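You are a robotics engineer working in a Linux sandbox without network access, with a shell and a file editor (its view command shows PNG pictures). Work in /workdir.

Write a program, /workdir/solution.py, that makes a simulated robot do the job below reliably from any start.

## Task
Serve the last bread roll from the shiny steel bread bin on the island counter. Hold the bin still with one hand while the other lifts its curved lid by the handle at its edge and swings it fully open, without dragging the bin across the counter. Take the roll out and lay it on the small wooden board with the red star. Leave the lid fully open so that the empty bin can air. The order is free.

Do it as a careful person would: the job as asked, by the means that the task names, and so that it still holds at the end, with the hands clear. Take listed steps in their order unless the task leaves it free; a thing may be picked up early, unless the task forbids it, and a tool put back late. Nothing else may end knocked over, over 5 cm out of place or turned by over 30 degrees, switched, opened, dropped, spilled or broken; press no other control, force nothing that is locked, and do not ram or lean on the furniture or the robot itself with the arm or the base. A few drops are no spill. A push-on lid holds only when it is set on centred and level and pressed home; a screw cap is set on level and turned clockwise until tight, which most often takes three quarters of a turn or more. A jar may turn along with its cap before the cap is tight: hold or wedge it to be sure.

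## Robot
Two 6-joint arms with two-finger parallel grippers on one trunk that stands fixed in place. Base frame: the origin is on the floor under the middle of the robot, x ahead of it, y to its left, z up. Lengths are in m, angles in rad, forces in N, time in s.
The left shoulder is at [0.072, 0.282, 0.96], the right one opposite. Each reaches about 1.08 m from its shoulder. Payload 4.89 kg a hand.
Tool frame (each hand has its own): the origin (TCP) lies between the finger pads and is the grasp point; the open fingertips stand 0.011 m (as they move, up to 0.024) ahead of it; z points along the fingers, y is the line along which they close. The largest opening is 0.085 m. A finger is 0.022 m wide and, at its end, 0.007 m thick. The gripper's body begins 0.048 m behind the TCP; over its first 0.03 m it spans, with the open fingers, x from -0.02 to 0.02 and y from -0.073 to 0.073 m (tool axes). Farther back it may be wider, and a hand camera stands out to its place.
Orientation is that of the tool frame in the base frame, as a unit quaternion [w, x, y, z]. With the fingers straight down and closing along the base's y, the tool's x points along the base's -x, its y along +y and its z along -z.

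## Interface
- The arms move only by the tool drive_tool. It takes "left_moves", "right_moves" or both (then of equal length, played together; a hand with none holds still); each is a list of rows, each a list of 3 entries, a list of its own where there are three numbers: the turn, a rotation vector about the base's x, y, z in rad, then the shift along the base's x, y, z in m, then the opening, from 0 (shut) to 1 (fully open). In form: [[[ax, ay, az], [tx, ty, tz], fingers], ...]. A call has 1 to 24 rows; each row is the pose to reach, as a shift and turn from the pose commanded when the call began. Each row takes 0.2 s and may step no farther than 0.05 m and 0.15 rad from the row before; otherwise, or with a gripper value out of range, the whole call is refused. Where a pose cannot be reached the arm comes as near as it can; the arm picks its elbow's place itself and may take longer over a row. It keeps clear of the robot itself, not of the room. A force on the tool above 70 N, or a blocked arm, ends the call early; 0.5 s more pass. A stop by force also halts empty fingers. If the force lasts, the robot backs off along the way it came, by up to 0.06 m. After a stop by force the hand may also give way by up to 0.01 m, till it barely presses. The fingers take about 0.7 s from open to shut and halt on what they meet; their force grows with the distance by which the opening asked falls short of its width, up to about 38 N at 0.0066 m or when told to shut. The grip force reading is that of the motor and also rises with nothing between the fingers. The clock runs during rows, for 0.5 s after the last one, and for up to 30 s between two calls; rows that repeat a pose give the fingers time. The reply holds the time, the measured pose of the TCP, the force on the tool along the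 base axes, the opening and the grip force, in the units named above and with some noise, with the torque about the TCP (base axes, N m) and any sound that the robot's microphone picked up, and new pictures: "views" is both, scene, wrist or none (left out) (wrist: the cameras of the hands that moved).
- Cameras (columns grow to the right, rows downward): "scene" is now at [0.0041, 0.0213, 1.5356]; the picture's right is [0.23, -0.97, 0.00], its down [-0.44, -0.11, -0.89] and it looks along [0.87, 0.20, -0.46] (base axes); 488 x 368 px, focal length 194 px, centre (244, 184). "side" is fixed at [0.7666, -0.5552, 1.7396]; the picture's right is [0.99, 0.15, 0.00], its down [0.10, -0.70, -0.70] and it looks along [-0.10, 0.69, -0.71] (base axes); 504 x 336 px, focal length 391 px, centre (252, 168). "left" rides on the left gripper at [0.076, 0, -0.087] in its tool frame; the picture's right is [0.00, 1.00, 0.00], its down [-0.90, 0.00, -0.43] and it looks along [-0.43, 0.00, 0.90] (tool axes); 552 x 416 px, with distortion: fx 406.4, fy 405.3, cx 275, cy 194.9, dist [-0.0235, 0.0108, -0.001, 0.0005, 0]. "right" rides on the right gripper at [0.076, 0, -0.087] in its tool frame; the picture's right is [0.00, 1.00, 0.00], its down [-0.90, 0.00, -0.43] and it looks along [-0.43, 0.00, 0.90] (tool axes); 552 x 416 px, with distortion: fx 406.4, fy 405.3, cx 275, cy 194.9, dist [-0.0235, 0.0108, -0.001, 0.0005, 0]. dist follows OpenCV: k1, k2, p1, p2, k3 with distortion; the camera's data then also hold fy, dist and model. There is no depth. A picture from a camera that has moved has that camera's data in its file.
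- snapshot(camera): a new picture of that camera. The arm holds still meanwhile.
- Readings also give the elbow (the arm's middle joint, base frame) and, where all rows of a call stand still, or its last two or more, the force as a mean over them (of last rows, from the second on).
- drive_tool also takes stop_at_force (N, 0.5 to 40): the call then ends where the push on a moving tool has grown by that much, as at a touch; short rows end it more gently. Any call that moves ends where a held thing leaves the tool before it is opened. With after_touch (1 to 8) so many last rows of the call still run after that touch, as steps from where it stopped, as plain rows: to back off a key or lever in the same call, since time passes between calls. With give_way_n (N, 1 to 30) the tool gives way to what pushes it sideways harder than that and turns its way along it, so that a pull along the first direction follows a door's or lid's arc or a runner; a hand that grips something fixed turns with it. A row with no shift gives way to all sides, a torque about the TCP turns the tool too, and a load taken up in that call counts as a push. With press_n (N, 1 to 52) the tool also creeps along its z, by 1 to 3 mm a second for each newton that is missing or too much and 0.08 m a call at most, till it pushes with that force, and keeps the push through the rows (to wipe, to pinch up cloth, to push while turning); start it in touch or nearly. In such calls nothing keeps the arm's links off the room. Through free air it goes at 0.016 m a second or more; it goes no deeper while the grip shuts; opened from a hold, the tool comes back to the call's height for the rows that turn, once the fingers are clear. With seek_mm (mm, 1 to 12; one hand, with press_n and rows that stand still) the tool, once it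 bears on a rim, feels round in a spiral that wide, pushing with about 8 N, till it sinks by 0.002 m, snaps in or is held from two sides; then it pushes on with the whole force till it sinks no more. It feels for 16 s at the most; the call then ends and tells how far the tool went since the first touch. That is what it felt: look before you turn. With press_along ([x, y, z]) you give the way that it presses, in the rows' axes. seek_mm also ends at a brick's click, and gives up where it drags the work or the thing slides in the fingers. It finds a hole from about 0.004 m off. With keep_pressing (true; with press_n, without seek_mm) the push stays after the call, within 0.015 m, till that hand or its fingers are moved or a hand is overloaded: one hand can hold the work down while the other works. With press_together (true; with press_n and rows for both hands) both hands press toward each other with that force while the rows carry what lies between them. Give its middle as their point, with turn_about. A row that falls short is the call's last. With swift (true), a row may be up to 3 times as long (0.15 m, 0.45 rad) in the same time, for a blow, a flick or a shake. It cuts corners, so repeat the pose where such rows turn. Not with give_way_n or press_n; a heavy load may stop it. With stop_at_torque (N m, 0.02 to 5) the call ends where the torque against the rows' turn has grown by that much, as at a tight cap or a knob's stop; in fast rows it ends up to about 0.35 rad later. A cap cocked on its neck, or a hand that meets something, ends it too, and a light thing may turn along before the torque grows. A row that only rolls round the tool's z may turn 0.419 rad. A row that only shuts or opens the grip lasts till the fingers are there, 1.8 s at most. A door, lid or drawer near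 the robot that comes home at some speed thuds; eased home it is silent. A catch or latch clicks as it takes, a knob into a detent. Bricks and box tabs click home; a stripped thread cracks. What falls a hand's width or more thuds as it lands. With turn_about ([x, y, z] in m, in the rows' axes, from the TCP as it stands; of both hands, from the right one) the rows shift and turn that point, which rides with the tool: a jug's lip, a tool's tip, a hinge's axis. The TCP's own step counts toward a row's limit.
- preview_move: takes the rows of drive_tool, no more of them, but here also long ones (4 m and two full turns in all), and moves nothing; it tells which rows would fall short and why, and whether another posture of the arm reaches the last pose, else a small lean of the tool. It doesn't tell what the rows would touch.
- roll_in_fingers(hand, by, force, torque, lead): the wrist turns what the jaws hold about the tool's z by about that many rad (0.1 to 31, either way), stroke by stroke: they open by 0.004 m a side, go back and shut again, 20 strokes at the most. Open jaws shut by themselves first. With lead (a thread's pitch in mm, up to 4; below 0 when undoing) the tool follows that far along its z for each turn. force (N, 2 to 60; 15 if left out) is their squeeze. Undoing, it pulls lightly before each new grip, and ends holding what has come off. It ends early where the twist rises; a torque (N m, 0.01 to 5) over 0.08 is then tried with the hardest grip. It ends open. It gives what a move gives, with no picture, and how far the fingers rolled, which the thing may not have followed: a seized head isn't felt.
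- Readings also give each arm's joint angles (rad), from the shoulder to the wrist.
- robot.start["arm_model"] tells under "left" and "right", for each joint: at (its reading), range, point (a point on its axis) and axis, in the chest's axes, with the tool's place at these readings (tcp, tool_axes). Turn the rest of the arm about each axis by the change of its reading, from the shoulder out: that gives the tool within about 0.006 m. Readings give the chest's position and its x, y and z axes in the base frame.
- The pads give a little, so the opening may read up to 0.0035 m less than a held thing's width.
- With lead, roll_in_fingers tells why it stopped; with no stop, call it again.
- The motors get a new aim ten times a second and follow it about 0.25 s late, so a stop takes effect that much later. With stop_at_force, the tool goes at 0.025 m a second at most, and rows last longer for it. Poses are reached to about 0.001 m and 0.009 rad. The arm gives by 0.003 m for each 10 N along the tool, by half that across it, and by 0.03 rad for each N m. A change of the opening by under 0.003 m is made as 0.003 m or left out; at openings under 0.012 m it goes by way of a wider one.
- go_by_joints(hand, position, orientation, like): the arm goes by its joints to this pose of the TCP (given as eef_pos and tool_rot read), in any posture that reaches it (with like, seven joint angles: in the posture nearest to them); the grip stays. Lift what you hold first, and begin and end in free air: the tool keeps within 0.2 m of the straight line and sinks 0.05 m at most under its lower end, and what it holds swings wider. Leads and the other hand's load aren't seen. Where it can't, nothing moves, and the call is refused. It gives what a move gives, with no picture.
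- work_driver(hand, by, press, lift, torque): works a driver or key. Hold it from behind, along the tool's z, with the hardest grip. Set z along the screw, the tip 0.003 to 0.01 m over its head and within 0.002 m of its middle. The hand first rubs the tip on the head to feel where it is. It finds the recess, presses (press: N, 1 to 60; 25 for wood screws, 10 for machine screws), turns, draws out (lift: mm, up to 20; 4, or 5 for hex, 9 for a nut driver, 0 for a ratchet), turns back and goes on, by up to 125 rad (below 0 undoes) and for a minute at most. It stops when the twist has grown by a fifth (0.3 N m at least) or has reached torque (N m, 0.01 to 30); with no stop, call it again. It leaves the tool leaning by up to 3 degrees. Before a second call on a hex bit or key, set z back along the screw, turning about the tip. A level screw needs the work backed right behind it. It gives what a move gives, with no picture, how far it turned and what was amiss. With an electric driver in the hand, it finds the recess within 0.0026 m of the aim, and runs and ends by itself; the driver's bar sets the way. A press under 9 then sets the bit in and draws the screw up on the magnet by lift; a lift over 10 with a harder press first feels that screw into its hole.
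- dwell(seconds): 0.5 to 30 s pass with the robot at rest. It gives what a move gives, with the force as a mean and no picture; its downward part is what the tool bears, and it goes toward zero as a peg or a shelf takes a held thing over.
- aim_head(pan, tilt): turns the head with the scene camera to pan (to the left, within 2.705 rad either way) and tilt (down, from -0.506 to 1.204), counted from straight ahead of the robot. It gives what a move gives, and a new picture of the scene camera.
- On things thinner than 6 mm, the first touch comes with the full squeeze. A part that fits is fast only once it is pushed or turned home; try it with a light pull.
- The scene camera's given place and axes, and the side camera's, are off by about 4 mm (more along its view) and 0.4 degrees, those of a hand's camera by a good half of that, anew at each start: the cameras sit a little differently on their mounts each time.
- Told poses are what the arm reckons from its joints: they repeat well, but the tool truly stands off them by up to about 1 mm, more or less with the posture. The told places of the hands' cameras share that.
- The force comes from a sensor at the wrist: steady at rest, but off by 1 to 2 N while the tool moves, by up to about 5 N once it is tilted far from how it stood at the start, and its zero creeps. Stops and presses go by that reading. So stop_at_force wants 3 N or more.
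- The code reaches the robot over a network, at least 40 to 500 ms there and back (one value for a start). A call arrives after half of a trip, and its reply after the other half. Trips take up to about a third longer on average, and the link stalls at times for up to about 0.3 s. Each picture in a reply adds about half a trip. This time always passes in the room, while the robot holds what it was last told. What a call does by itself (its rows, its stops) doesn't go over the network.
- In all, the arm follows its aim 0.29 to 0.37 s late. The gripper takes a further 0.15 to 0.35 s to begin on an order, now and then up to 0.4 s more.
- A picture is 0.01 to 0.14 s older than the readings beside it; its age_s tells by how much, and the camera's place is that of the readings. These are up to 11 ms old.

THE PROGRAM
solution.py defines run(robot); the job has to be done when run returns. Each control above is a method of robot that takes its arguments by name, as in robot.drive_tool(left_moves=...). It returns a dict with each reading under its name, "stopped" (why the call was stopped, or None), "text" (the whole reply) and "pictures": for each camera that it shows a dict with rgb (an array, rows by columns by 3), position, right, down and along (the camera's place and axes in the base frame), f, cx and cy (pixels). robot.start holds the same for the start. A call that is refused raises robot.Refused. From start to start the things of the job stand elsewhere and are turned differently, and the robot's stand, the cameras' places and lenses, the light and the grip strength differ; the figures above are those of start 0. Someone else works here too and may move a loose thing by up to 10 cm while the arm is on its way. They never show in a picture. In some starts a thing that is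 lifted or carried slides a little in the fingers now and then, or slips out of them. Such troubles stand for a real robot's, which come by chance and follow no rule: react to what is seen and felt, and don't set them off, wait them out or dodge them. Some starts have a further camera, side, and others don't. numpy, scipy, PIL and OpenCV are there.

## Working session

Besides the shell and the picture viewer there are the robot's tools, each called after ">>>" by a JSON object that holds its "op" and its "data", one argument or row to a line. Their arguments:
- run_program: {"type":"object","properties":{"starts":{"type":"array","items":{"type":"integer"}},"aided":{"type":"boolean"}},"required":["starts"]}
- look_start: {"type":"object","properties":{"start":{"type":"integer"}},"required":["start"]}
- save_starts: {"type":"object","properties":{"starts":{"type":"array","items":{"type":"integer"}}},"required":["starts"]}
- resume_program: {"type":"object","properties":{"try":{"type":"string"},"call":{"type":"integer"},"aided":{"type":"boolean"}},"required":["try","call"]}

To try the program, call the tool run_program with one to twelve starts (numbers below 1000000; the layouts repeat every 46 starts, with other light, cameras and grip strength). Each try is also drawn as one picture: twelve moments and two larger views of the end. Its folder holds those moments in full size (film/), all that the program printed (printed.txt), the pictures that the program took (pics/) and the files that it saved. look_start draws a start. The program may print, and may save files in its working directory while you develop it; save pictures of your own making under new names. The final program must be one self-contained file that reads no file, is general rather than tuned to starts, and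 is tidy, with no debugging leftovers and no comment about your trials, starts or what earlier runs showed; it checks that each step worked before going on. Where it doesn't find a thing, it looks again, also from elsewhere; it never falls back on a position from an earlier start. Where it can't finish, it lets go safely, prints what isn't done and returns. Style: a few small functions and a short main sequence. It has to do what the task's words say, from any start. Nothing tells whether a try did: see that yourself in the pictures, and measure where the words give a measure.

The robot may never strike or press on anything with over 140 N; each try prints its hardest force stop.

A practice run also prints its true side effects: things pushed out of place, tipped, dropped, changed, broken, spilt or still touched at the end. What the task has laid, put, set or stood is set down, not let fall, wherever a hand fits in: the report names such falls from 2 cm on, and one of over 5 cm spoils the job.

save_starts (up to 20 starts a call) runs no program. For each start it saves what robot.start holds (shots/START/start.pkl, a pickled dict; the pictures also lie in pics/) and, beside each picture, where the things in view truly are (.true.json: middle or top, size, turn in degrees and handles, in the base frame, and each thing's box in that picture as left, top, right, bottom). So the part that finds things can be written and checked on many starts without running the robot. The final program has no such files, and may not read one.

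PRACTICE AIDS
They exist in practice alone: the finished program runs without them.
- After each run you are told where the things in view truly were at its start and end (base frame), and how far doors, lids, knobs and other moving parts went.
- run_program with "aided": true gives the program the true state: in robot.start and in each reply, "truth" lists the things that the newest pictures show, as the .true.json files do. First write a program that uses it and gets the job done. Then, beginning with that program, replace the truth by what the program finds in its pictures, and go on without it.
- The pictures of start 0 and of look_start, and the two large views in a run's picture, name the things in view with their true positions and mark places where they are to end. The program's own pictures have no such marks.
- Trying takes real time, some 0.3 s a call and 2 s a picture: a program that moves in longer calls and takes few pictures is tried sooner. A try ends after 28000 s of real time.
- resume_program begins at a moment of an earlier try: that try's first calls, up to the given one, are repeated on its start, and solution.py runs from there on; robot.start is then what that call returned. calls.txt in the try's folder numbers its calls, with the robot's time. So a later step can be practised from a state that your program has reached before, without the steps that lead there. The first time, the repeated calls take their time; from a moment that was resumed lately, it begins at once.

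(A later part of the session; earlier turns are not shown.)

View /workdir/dev/side_a.png

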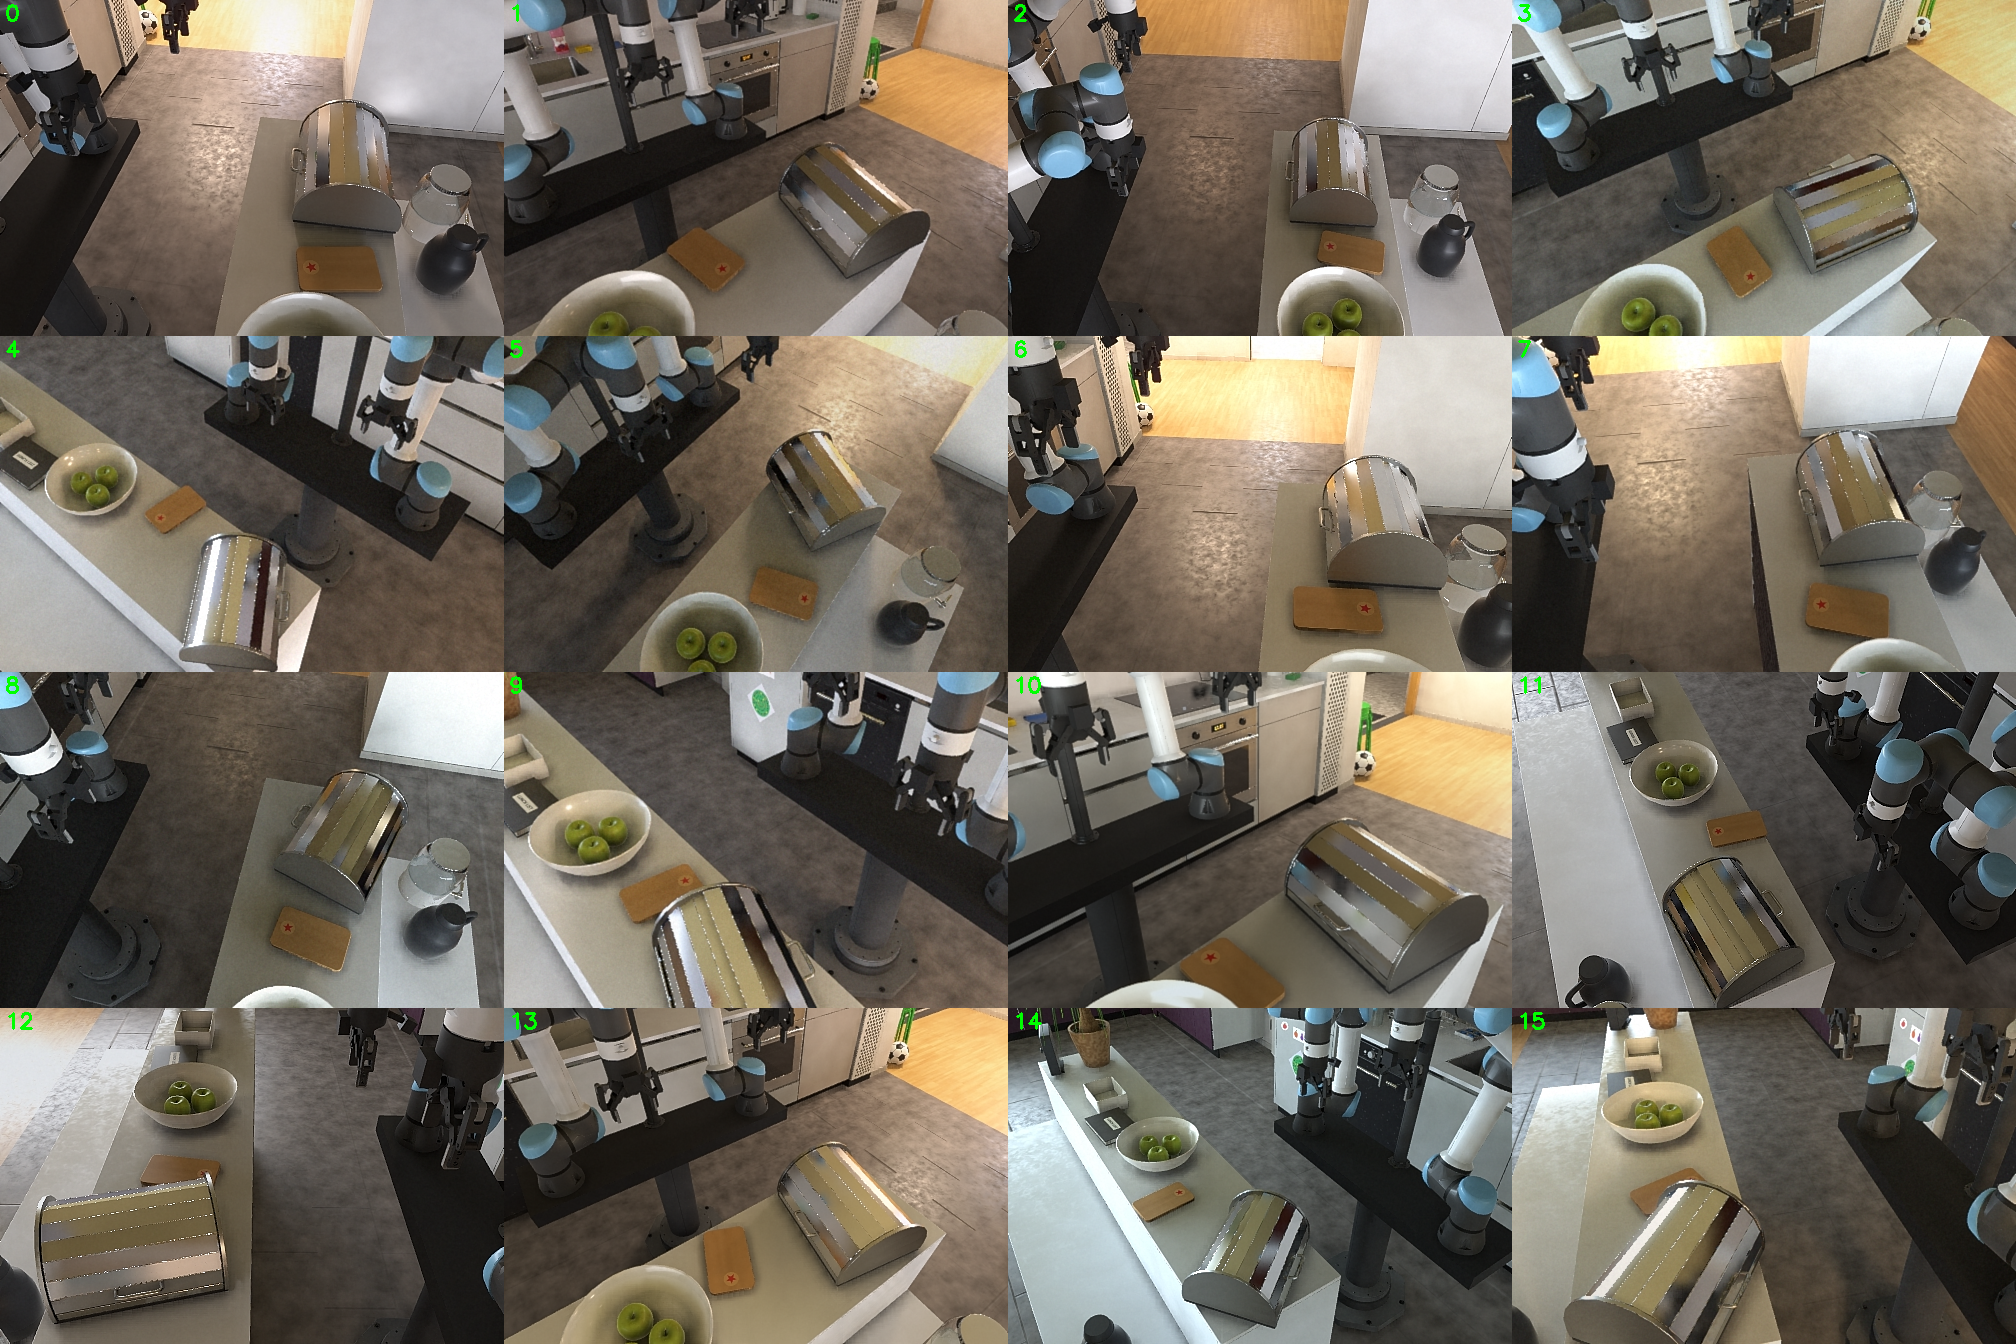

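View /workdir/dev/scene_a.png

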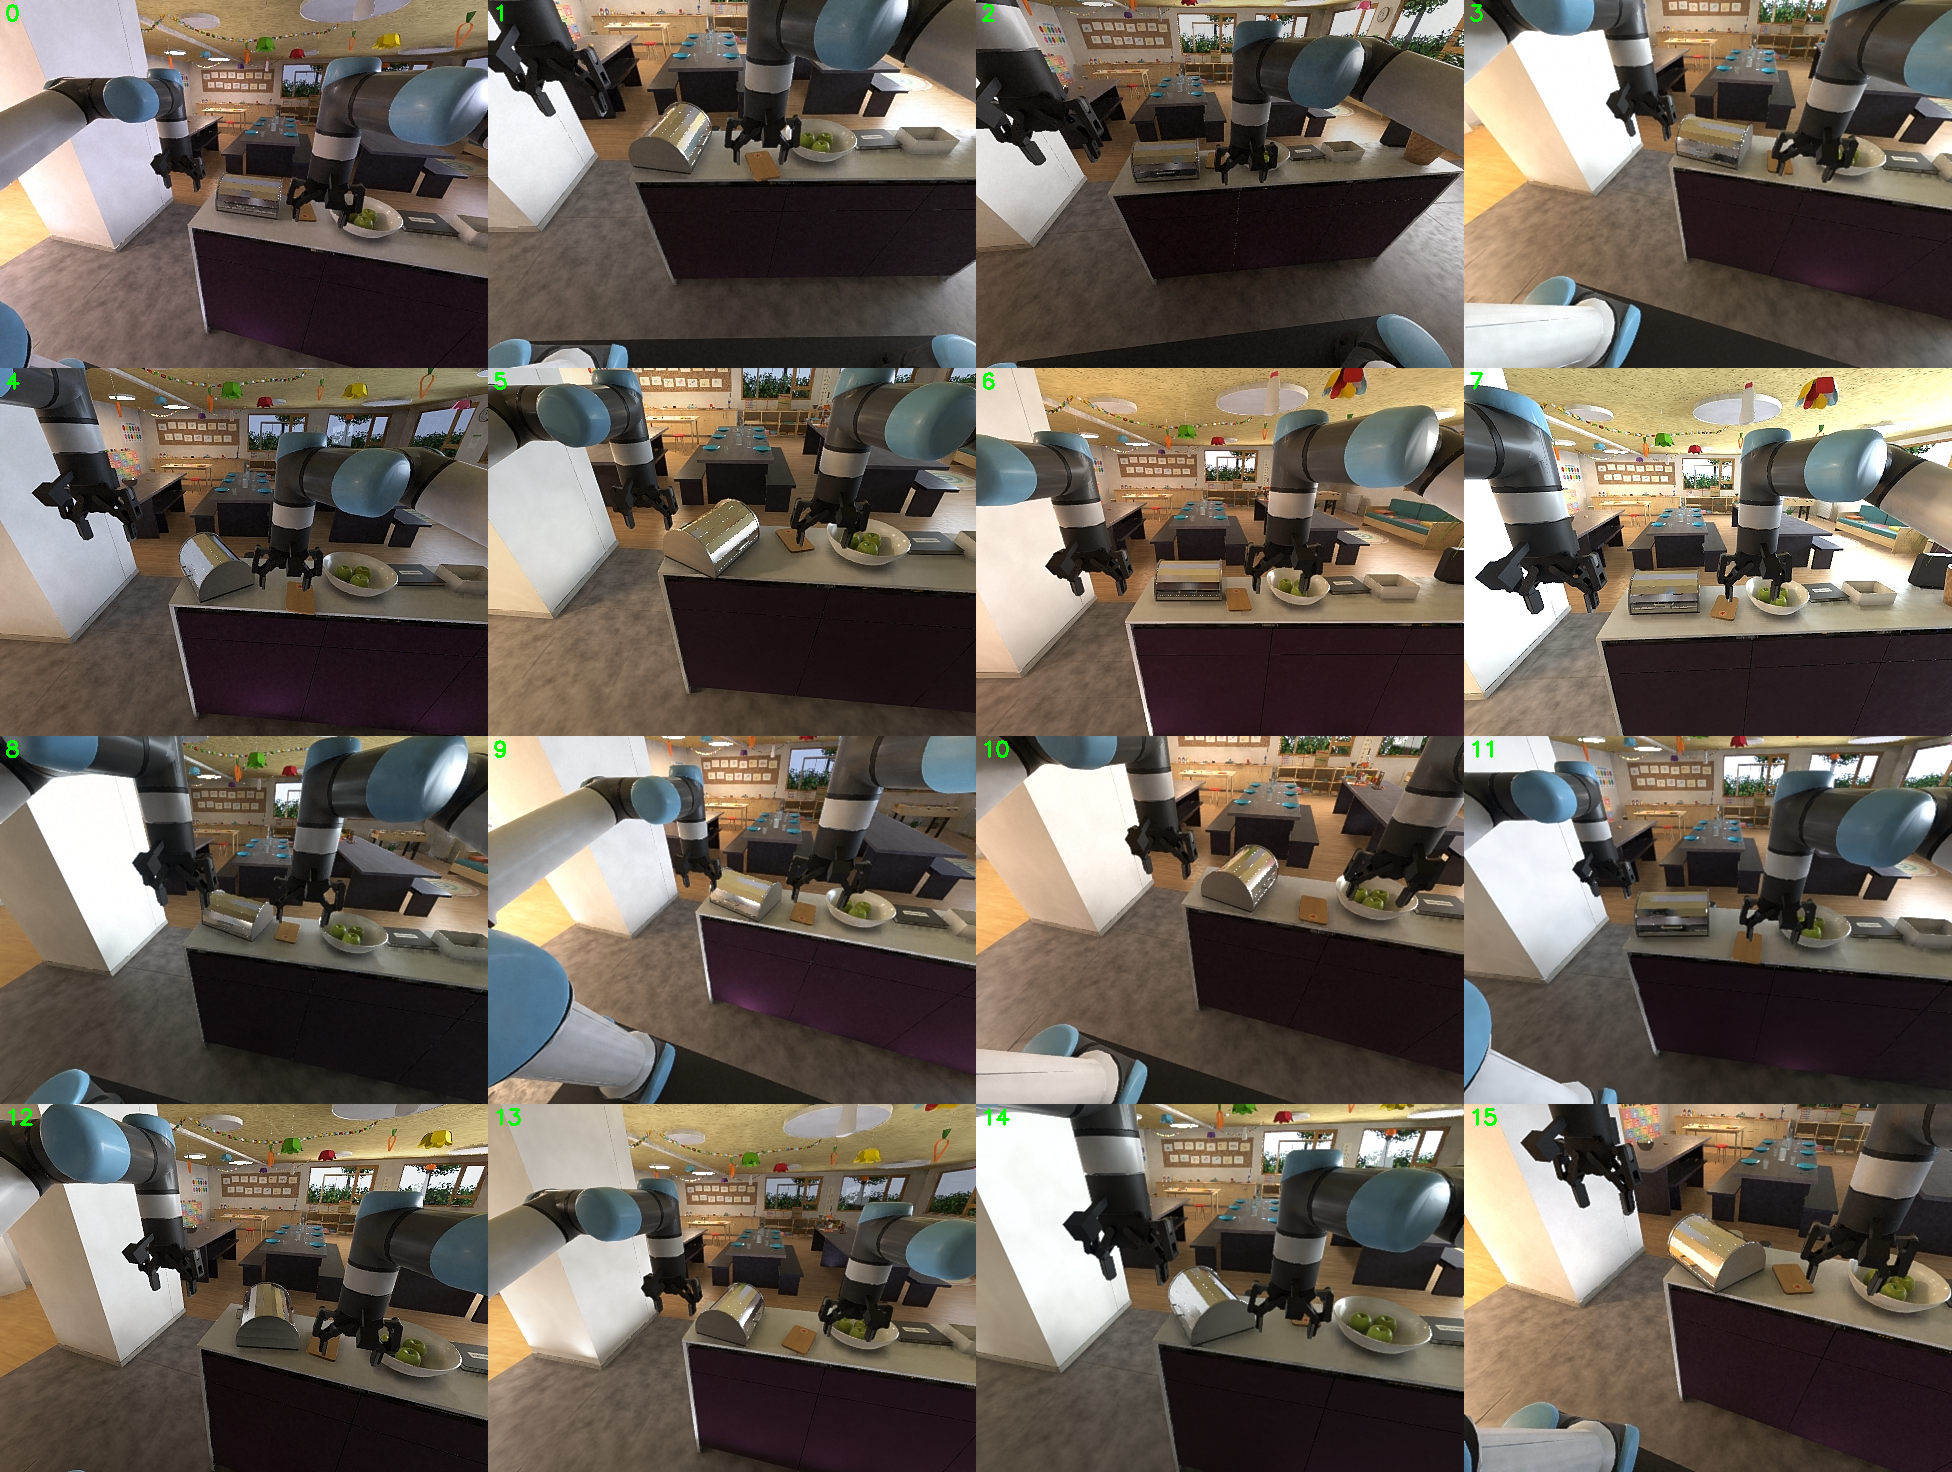

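```bash
cd /workdir; cat > dev/base.py <<'E'
import numpy as np, cv2, pickle
from scipy.spatial.transform import Rotation as Rot
UP = np.array([0., 0., 1.])
def unit(v):
    v = np.asarray(v, float); return v / np.linalg.norm(v)
def frame(z, x):
    z = unit(z); x = unit(np.asarray(x, float) - np.dot(x, z) * z)
    return np.column_stack([x, np.cross(z, x), z])
def quat2R(q): return Rot.from_quat([q[1], q[2], q[3], q[0]]).as_matrix()
def R2quat(R):
    q = Rot.from_matrix(R).as_quat(); return [float(q[3]), float(q[0]), float(q[1]), float(q[2])]
class Bot:
    def __init__(s, robot):
        s.r = robot; s.last = robot.start
        s.open = {h: min(1.0, s.last[h + '_gripper_width'] / 0.085) for h in ('left', 'right')}
        s.n = 0
    def pose(s, h):
        return np.array(s.last[h + '_eef_pos']), quat2R(s.last[h + '_tool_rot'])
    def move(s, h, p=None, R=None, g=None, step=0.04, **kw):
        for _ in range(6):
            p0, R0 = s.pose(h)
            d = np.zeros(3) if p is None else np.asarray(p) - p0
            w = np.zeros(3) if R is None else Rot.from_matrix(R @ R0.T).as_rotvec()
            if g is not None: s.open[h] = g
            n = max(1, int(np.ceil(max(np.linalg.norm(d) / step, np.linalg.norm(w) / 0.13))))
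            rows = [[(w * k / n).tolist(), (d * k / n).tolist(), s.open[h]] for k in range(1, min(n, 24) + 1)]
            s.last = s.r.drive_tool(**{h + '_moves': rows}, **kw)
            if n <= 24 or s.last['stopped']: break
        print('move', h, np.round(s.pose(h)[0], 4), 'err', None if p is None else np.round(s.pose(h)[0] - p, 4), s.last['stopped'], s.last[h + '_contact_force'], s.last[h + '_joint angles'])
        return s.last
    def snap(s, cam, tag=''):
        r = s.r.snapshot(camera=cam); s.n += 1
        pickle.dump({k: v for k, v in r.items()}, open(f'snap_{s.n:02d}_{cam}{tag}.pkl', 'wb'))
        return r
def cam_pose(eye, target, xhint):
    """tool pose that puts the hand camera at eye looking at target; xhint ~ tool x."""
    C = frame(np.asarray(target) - eye, xhint)
    R = C @ Rot.from_rotvec([0, np.arcsin(0.43), 0]).as_matrix()
    return np.asarray(eye) - R @ [0.076, 0, -0.087], R
E
cat dev/base.py > solution.py; cat >> solution.py <<'E'
def run(robot):
    b = Bot(robot)
    c = np.array([0.91, 0.2, 1.03])
    for eye, tgt in [([0.6,0.2,1.40],c), ([0.60,0.2,1.12],c+[-0.1,0,0]), ([0.72,0.3,1.36],c+[0,0.1,0.05]),([0.8,0.52,1.28],c+[0,0.14,0.05])]:
        p, R = cam_pose(np.array(eye), tgt, [-1,0,-0.5])
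        print(robot.preview_move(left_moves=[[Rot.from_matrix(R@b.pose('left')[1].T).as_rotvec().tolist(),(p-b.pose('left')[0]).tolist(),1]])['text'])
        b.move('left', p, R)
        r = b.snap('left')
    print(r['text']); print(r.keys())
    b.move('right',[0.4,-0.3,1.27])
    eye=np.array([0.7,-0.18,1.25]); p,R=cam_pose(eye,c+[0,-0.14,0],[-1,-1,-0.5])
    b.move('right',p,R); b.snap('right')
    print(b.last['text'])
E
```

```text
(no output)
```

>>> {"op": "run_program", "data": {
  "starts": [0],
  "aided": true
}}

```text
start 0: the program ran to its end; ended at 14 s after 15 calls; force stops 0; side effects: none; picture: runs/003_start0/film.png
truly, at the start (base frame, m): bread bin middle [0.91, 0.2, 1.029], turned -90.0 degrees; bread bin lid middle [0.835, 0.2, 1.06], turned to -0.0 degrees (shut 0.0, open 82.0); breakfast board middle [0.894, -0.078, 0.956], turned 99.0 degrees
truly, at the end (base frame, m): bread bin middle [0.91, 0.2, 1.029], turned -90.0 degrees; bread bin lid middle [0.835, 0.2, 1.06], turned to -0.0 degrees (shut 0.0, open 82.0); breakfast board middle [0.894, -0.078, 0.956], turned 99.0 degrees; apple middle [0.863, -0.289, 0.988], turned 140.0 degrees; apple middle [0.793, -0.33, 0.988], turned 90.0 degrees; fruit bowl middle [0.84, -0.33, 0.993], turned 90.0 degrees; apple middle [0.864, -0.37, 0.988], turned -170.0 degrees
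truly, parts that move: bread bin lid turns from 0 (shut) to 82 (open) degrees: -0 at the start, -0 to -0 on the way, -0 at the end; tin cupboard top drawer slides from 0 (shut) to 225 (open) mm: 0 at the start, 0 to 0 on the way, 0 at the end
every row is in reach
move left [0.6952 0.1995 1.3353] err [-0.0002 -0.0005  0.0005] None [-0.6, 0.6, -1.3] [0.147, 0.391, 0.0, 0.668, 1.311, 1.609, 0.145]
every row is in reach
move left [0.7139 0.2002 1.105 ] err [-0.0006  0.0002  0.0001] None [0.7, 0.1, -2.6] [0.166, 0.208, 0.0, 1.77, 2.697, 1.677, 0.124]
left hand would fall short: row 1 (row 1: joint 3 at its end (1 is at the shoulder); short by 0.003 m and 0.017 rad; no clear posture reaches the last pose from here; it does with the tool turned by [0.0, -0.262, 0.0] rad about the base axes)
move left [0.8074 0.2989 1.2828] err [-0.0009 -0.0011 -0.0027] None [0.4, -0.2, -1.0] [-0.019, 0.798, 0.0, 0.087, 1.047, 1.567, -0.021]
left hand would fall short: row 1 (row 1: joint 3 at its end (1 is at the shoulder); short by 0.13 m and 0.489 rad; no clear posture reaches the last pose from here; it does with the tool turned by [0.262, -0.384, 0.244] rad about the base axes)
move left [0.8232 0.3414 1.2633] err [-0.0464 -0.1103  0.0452] None [0.5, -0.3, -1.2] [-0.134, 0.852, 0.0, 0.028, 0.983, 1.381, -0.202]
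taken
dict_keys(['stopped', 'text', 'taken', 'truth', 'pictures'])
move right [ 0.3997 -0.3003  1.2699] err [-0.0003 -0.0003 -0.0001] None [0.0, 0.1, 0.1] [-0.045, -0.309, 0.0, 1.496, 1.185, 1.567, -0.045]
move right [ 0.7733 -0.0983  1.2122] err [-0.0004  0.0011 -0.0002] None [0.1, 0.9, 1.6] [0.14, 0.445, 0.0, 1.023, 1.857, 1.215, -0.574]
t: 14.0
left_eef_pos: [0.8228, 0.3422, 1.2635]
left_tool_rot: [0.066, 0.039, 0.994, -0.084]
left_contact_force: [0.1, 0.0, -0.6]
left_moment: [0.01, 0.01, 0.0]
left_gripper_width: 0.0853
left_finger_force: 0.1
left_joint angles: [-0.134, 0.855, 0.0, 0.021, 0.979, 1.382, -0.202]
left_elbow: [0.379, 0.4563, 1.239]
right_eef_pos: [0.7733, -0.0983, 1.2122]
right_tool_rot: [0.223, -0.37, 0.893, 0.129]
right_contact_force: [0.1, 0.9, 1.6]
right_moment: [-0.17, 0.08, -0.07]
right_gripper_width: 0.0853
right_finger_force: 0.1
right_joint angles: [0.14, 0.445, 0.0, 1.023, 1.857, 1.215, -0.574]
right_elbow: [0.2399, -0.3871, 1.3441]
right joints allow a turn about the tool's z of: [3.491, -2.443]
chest position: [-0.0, 0.0003, 0.9598]
chest axes: [[1.0, 0.0001, 0.0001], [-0.0001, 1.0, -0.0001], [-0.0001, 0.0001, 1.0]]
head pan, tilt: [0.232, 0.475]
```

```bash
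cd /workdir; ls runs/003_start0 runs/003_start0/pics; cat runs/003_start0/calls.txt | cut -c1-150; python3 -c "
import cv2,glob,numpy as np
fs=sorted(glob.glob('runs/003_start0/pics/*.png')); print(fs)
fs=[f for f in fs if not '/000' in f]
ims=[cv2.resize(cv2.imread(f)[::-1,::-1],None,fx=1.7,fy=1.7,interpolation=cv2.INTER_CUBIC) for f in fs]
ims=[ims[0],ims[1],ims[3],ims[4]]
cv2.imwrite('dev/v.png',np.vstack([np.hstack(ims[:2]),np.hstack(ims[2:4])]))
"
```

```text
runs/003_start0:
calls.txt
film
film.png
pics
printed.txt
snap_01_left.pkl
snap_02_left.pkl
snap_03_left.pkl
snap_04_left.pkl
snap_05_right.pkl
solution.py

runs/003_start0/pics:
000_left.json
000_left.png
000_right.json
000_right.png
000_scene.json
000_scene.png
000_side.json
000_side.png
003_left.json
003_left.png
006_left.json
006_left.png
010_left.json
010_left.png
013_left.json
013_left.png
017_right.json
017_right.png
1 0.1 s preview_move
2 2.2 s drive_tool
3 2.4 s snapshot
4 2.5 s preview_move
5 4.4 s drive_tool
6 4.5 s snapshot
7 4.6 s preview_move
8 7.0 s drive_tool
9 7.1 s snapshot
10 7.2 s preview_move
11 8.6 s drive_tool
12 8.9 s snapshot
13 11.1 s drive_tool
14 14.0 s drive_tool
15 14.1 s snapshot
['runs/003_start0/pics/000_left.png', 'runs/003_start0/pics/000_right.png', 'runs/003_start0/pics/000_scene.png', 'runs/003_start0/pics/000_side.png', 'runs/003_start0/pics/003_left.png', 'runs/003_start0/pics/006_left.png', 'runs/003_start0/pics/010_left.png', 'runs/003_start0/pics/013_left.png', 'runs/003_start0/pics/017_right.png']
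```

View /workdir/dev/v.png

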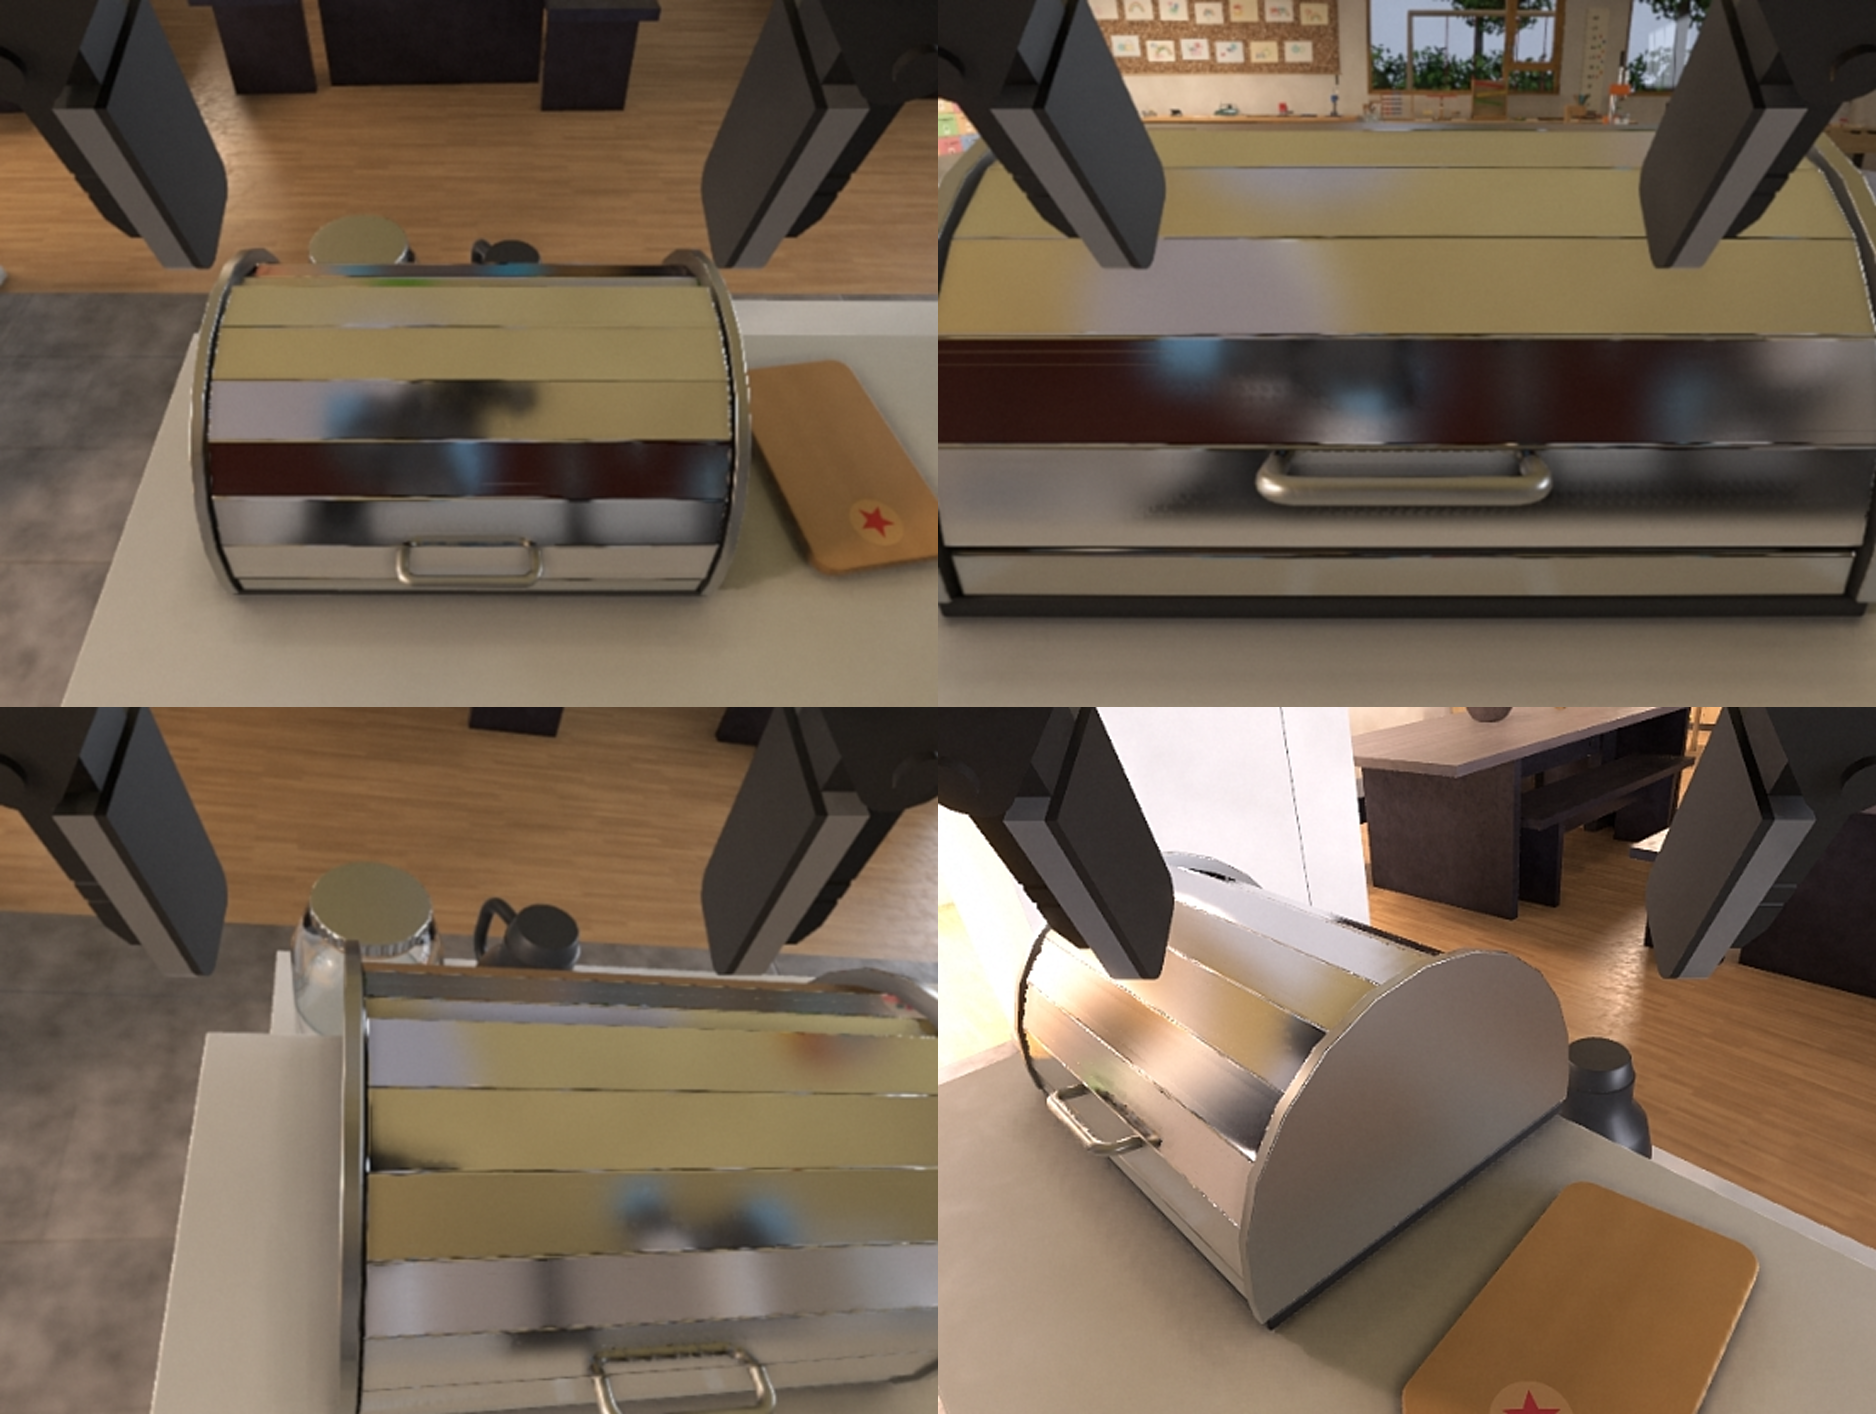

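```bash
cd /workdir; cat > dev/vis.py <<'E'
import numpy as np, cv2, pickle
def project(pic, P):
    d = np.asarray(P, float) - pic['position']
    z = d @ pic['along']; x = d @ pic['right'] / z; y = d @ pic['down'] / z
    if 'dist' in pic:
        k1,k2,p1,p2,k3 = pic['dist']; r2 = x*x+y*y; k = 1+r2*(k1+r2*(k2+r2*k3))
        x, y = x*k+2*p1*x*y+p2*(r2+2*x*x), y*k+p1*(r2+2*y*y)+2*p2*x*y
    return np.stack([pic['cx']+pic['f']*x, pic['cy']+pic.get('fy',pic['f'])*y], -1)
def ray(pic, uv):
    K = np.array([[pic['f'],0,pic['cx']],[0,pic.get('fy',pic['f']),pic['cy']],[0,0,1]])
    xy = cv2.undistortPoints(np.asarray(uv,float).reshape(-1,1,2),K,np.asarray(pic.get('dist',np.zeros(5)),float)).reshape(-1,2)
    return xy[:,:1]*pic['right']+xy[:,1:]*pic['down']+pic['along']
def draw(im, pic, P, col, sc):
    uv = (project(pic,P)+0.5)*sc-0.5
    cv2.polylines(im,[np.round(uv*16).astype(np.int32)],False,col,1,cv2.LINE_AA,4)
E
cat > dev/m1.py <<'E'
import sys; sys.path.insert(0,'dev')
from vis import *
L=lambda n,c: pickle.load(open(f'runs/003_start0/snap_{n:02d}_{c}.pkl','rb'))['pictures'][c]
pics=[L(1,'left'),L(2,'left'),L(4,'left'),L(5,'right')]
# facet lines: rows in the rotated 1.7x montage at the centre column
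def unrot(u,v): return (551-((u+.5)/1.7-.5), 415-((v+.5)/1.7-.5))
A=[(470,593),(470,578),(470,545),(470,496),(470,441),(470,381),(470,326),(470,284)]
B=[(470,598),(470,549),(470,446),(470,336),(470,238),(470,167),(470,128)]
def tri(a,b):
    r1=ray(pics[0],[unrot(*a)])[0]; r2=ray(pics[1],[unrot(*b)])[0]
    o1=pics[0]['position'];o2=pics[1]['position']
    t=np.linalg.solve(np.array([r1[[0,2]],-r2[[0,2]]]).T,(o2-o1)[[0,2]]); p=o1+t[0]*r1
    f=0.91-p[0];h=p[2]-0.98; return np.round([f,h,np.hypot(f,h),np.degrees(np.arctan2(h,f))],4)
for a,b in zip(A[1:],B[1:]): print(a,b,tri(a,b))
print('handle',tri((470,582),(470,490)))
print('base',tri((470,593),(470,606)))
ims=[]
for pic in pics:
    sc=1.7; im=cv2.resize(pic['rgb'][...,::-1],None,fx=sc,fy=sc,interpolation=cv2.INTER_CUBIC)
    a=np.radians(np.linspace(0,180,50))
    for y in (0.04,0.36):
        draw(im,pic,np.c_[0.91-0.129*np.cos(a),y+0*a,0.98+0.129*np.sin(a)],(0,255,0),sc)
    draw(im,pic,[[0.781,0.04,0.95],[0.781,0.36,0.95],[1.039,0.36,0.95],[1.039,0.04,0.95],[0.781,0.04,0.95]],(0,0,255),sc)
    draw(im,pic,[[0.768,0.17,1.013],[0.768,0.23,1.013]],(255,0,0),sc)
    ims.append(im[::-1,::-1])
cv2.imwrite('dev/v.png',np.vstack([np.hstack(ims[:2]),np.hstack(ims[2:4])]))
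E
python3 dev/m1.py
```

```text
(470, 578) (470, 549) [ 0.1271 -0.0002  0.1271 -0.103 ]
(470, 545) (470, 446) [ 0.1213  0.0346  0.1262 15.8991]
(470, 496) (470, 336) [ 0.1053  0.0652  0.1239 31.7505]
(470, 441) (470, 238) [ 0.0849  0.092   0.1252 47.287 ]
(470, 381) (470, 167) [5.63000e-02 1.11400e-01 1.24800e-01 6.31801e+01]
(470, 326) (470, 128) [2.30000e-02 1.22600e-01 1.24700e-01 7.93745e+01]
handle [ 0.144   0.033   0.1477 12.901 ]
base [  0.1274  -0.0235   0.1295 -10.4293]
```

View /workdir/dev/v.png

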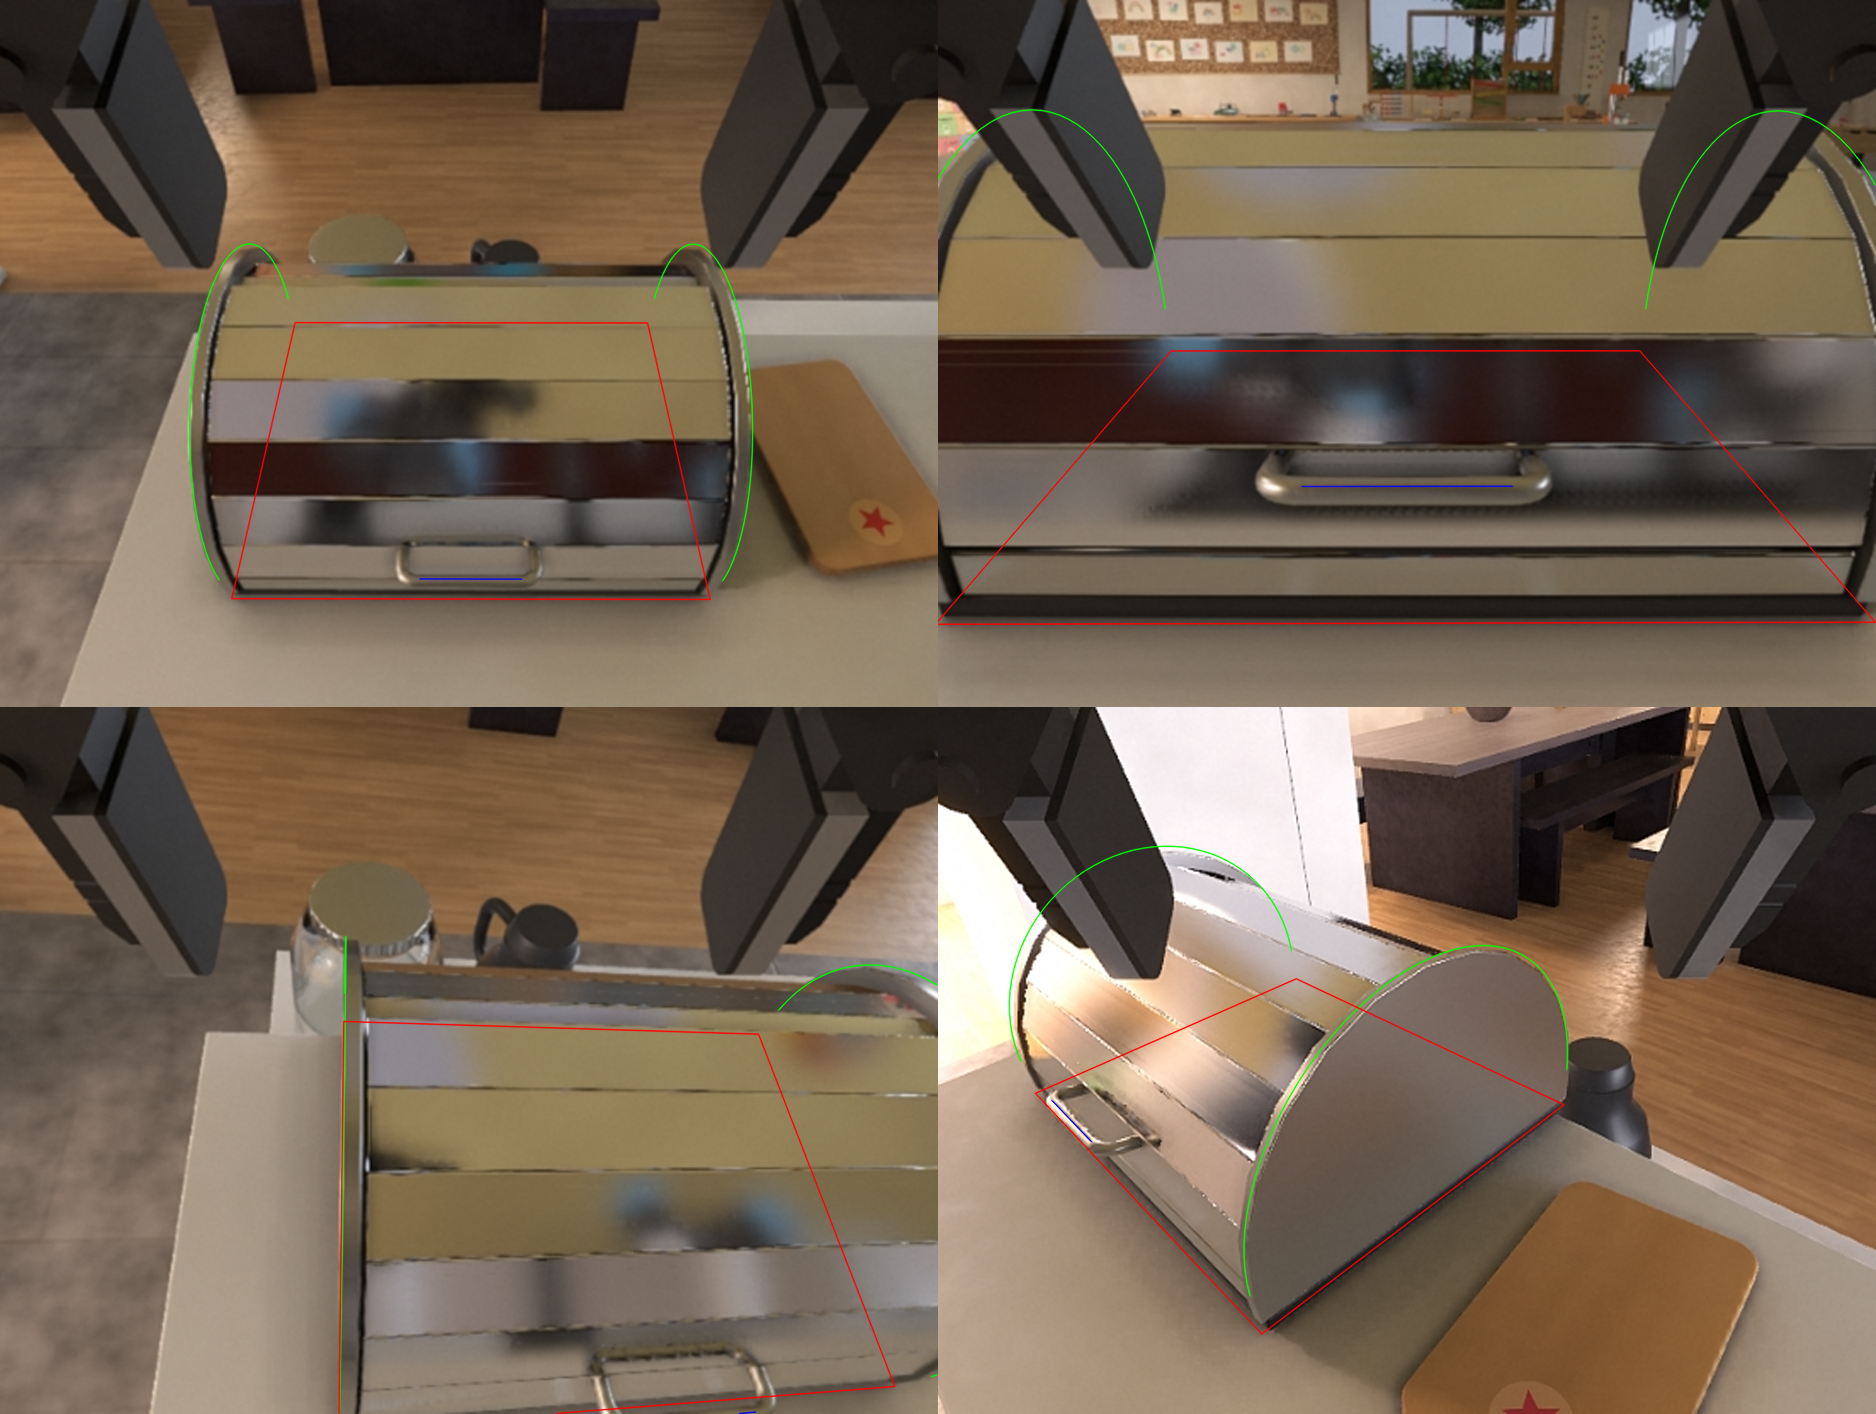

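```bash
cd /workdir; cat > dev/kin.py <<'E'
import numpy as np
SIDE = {'left': 1.0, 'right': -1.0}
Q_LO = np.array([-2.967, -1.658, 0.035, -1.152, -2.967, -3.054]); Q_HI = np.array([2.967, 1.954, 2.862, 4.764, 2.967, 3.054])
UPZ = np.array([0, 0, 1.0])
def dot(a, b): return np.sum(a * b, -1)
def ik(hand, p, R, flip=1):
    s = SIDE[hand]; z, x = R[..., 2], R[..., 0]
    c = p - 0.242 * z - [0.06, 0.42 * s, 0.96]
    phi = np.arctan2(c[..., 1], c[..., 0]) + s * np.arcsin(np.clip(0.134 / np.hypot(c[..., 0], c[..., 1]), 0, 1))
    e = np.stack([np.cos(phi), np.sin(phi), 0 * phi], -1); n = np.cross(UPZ, e)
    w = flip * np.cross(z, n); w /= np.linalg.norm(w, axis=-1, keepdims=True) + 1e-12
    u, h = dot(c - 0.1 * w, e), (c - 0.1 * w)[..., 2]
    reach = np.hypot(u, h)
    q3 = np.arccos(np.clip((reach ** 2 - 0.425 ** 2 - 0.392 ** 2) / (2 * 0.425 * 0.392), -1, 1))
    q2 = np.arctan2(u, h) - np.arctan2(0.392 * np.sin(q3), 0.425 + 0.392 * np.cos(q3))
    q4 = (q2 + q3 + np.pi / 2 - np.arctan2(dot(w, e), w[..., 2]) + 1.3) % (2 * np.pi) - 1.3
    q5 = flip * np.arccos(np.clip(-s * dot(z, n), -1, 1))
    q6 = np.arctan2(s * dot(np.cross(w, x), z), -dot(w, x))
    return np.stack([-s * phi, q2, q3, q4, q5, q6], -1), 0.817 - reach
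E
python3 - <<'E'
import sys; sys.path.insert(0,'/workdir/dev')
from kin import *; from base import *
print(ik('right',np.array([0.7733, -0.0983, 1.2122]),quat2R([0.223, -0.37, 0.893, 0.129])),[0.14, 0.445, 0.0, 1.023, 1.857, 1.215, -0.574])
print(ik('left',np.array([0.8228, 0.3422, 1.2635]),quat2R([0.066, 0.039, 0.994, -0.084])),[-0.134, 0.855, 0.0, 0.021, 0.979, 1.382, -0.202])
for az in (20,35,50):
  for tilt in (40,50,60):
    a,t=np.radians([az,tilt]); z=np.array([np.cos(a)*np.sin(t),np.sin(a)*np.sin(t),-np.cos(t)])
    R=frame(z,[0,-1,-0.3]); q,m=ik('right',np.array([0.91,0.043,1.107])-0.024*z,R); print(az,tilt,q.round(2),m.round(3))
for th,e in ((13,35),(54,45),(95,55)):
    th,e=np.radians([th,e]); z=np.array([np.cos(e),0,-np.sin(e)]); R=frame(z,[0,1,0]); q,m=ik('left',np.array([0.91-0.146*np.cos(th),0.2,0.98+0.146*np.sin(th)])-0.013*z,R); print(q.round(2),m.round(3))
E
cat dev/base.py dev/kin.py > solution.py; cat >> solution.py <<'E'
def run(robot):
    b = Bot(robot)
    a,t=np.radians([35,55]); z=np.array([np.cos(a)*np.sin(t),np.sin(a)*np.sin(t),-np.cos(t)])
    x=unit(np.cross(z,UP)); x=unit(x-0.35*UP); R=frame(z,x)
    y=R[:,1]*np.sign(-R[2,1])
    tip=np.array([0.91,0.040,1.109]); p=tip-0.024*z-0.007*y
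    b.move('right',p+[0,0,0.08],R,g=0); b.snap('right')
    b.move('right',p+[0,0,0.015],R)
    b.move('right',p+[0,0,-0.015],R,stop_at_force=4)
    print('touch dz',b.pose('right')[0]-p); b.snap('side'); b.snap('right')
    b.last=robot.drive_tool(right_moves=[[[0,0,0],[0,0,0],0]]*8,press_n=15,press_along=[0,0,-1],keep_pressing=True); print(b.last['text'])
    def hp(th,e):
        th,e=np.radians([th,e]); z=np.array([np.cos(e),0,-np.sin(e)]); R=frame(z,[0,1,0])
        return np.array([0.91-0.146*np.cos(th),0.2,0.98+0.146*np.sin(th)])-0.013*z,R
    p,R=hp(13,35)
    b.move('left',p-0.1*R[:,2],R,g=0.35); b.snap('left')
    b.move('left',p,R,stop_at_force=6); b.snap('left')
    b.move('left',g=0.0); print(b.last['text']); b.snap('left')
    for th in list(range(21,90,8))+[91,93,95,97]:
        p,R=hp(th,35+(th-13)/82*20)
        b.move('left',p,R,step=0.01)
        F=np.array(b.last['left_contact_force']); T=np.radians(th)
        r=b.snap('side')
        print(th,'tang',F@[np.sin(T),0,np.cos(T)],'rad',F@[-np.cos(T),0,np.sin(T)],'right',b.last['right_contact_force'],b.last['right_eef_pos'],b.last['left_gripper_width'],[(t.get('now'),t['centre'],t.get('yaw')) for t in r['truth'] if 'bin' in t['name']] if isinstance(r['truth'],list) else r['truth'])
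    b.snap('left')
    b.move('left',g=0.3); p,R=b.pose('left'); b.move('left',p-0.06*R[:,2])
    p,R=b.pose('right'); b.move('right',p+[0,0,0.04]); b.move('right',p+[-0.15,-0.15,0.1])
    c = np.array([0.88, 0.2, 1.0])
    for eye in ([0.62,0.2,1.35],[0.62,0.2,1.15]):
        p, R = cam_pose(np.array(eye), c, [-1,0,-0.5]); b.move('left',p,R,g=1); r=b.snap('left')
    print(r['truth'])
E
```

```text
(array([ 0.14082528,  0.44523348,  1.02168188,  1.8554693 ,  1.21456438,
       -0.5739651 ]), np.float64(0.10412079193927071)) [0.14, 0.445, 0.0, 1.023, 1.857, 1.215, -0.574]
(array([-0.13435868,  0.84529838,  0.04127148,  0.98892933,  1.38258151,
       -0.20311958]), np.float64(0.00017366308185773338)) [-0.134, 0.855, 0.0, 0.021, 0.979, 1.382, -0.202]
20 40 [ 0.36  0.85  0.7   2.25  1.58 -1.11] 0.05
20 50 [ 0.36  0.79  0.92  2.59  1.58 -1.12] 0.085
20 60 [ 0.36  0.79  1.06  2.89  1.58 -1.13] 0.111
35 40 [ 0.31  0.84  0.72  2.23  1.38 -1.15] 0.052
35 50 [ 0.29  0.78  0.94  2.57  1.33 -1.15] 0.088
35 60 [ 0.28  0.78  1.07  2.87  1.29 -1.15] 0.114
50 40 [ 0.26  0.87  0.64  2.12  1.19 -1.19] 0.042
50 50 [ 0.23  0.81  0.87  2.44  1.09 -1.17] 0.076
50 60 [ 0.21  0.81  1.01  2.75  1.01 -1.16] 0.102
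[ 0.17  0.44  1.87  3.27  1.71 -1.47] 0.332
[ 0.14  0.42  1.52  2.72  1.67 -1.47] 0.224
[ 0.12  0.67  0.94  2.22  1.64 -1.47] 0.089
```

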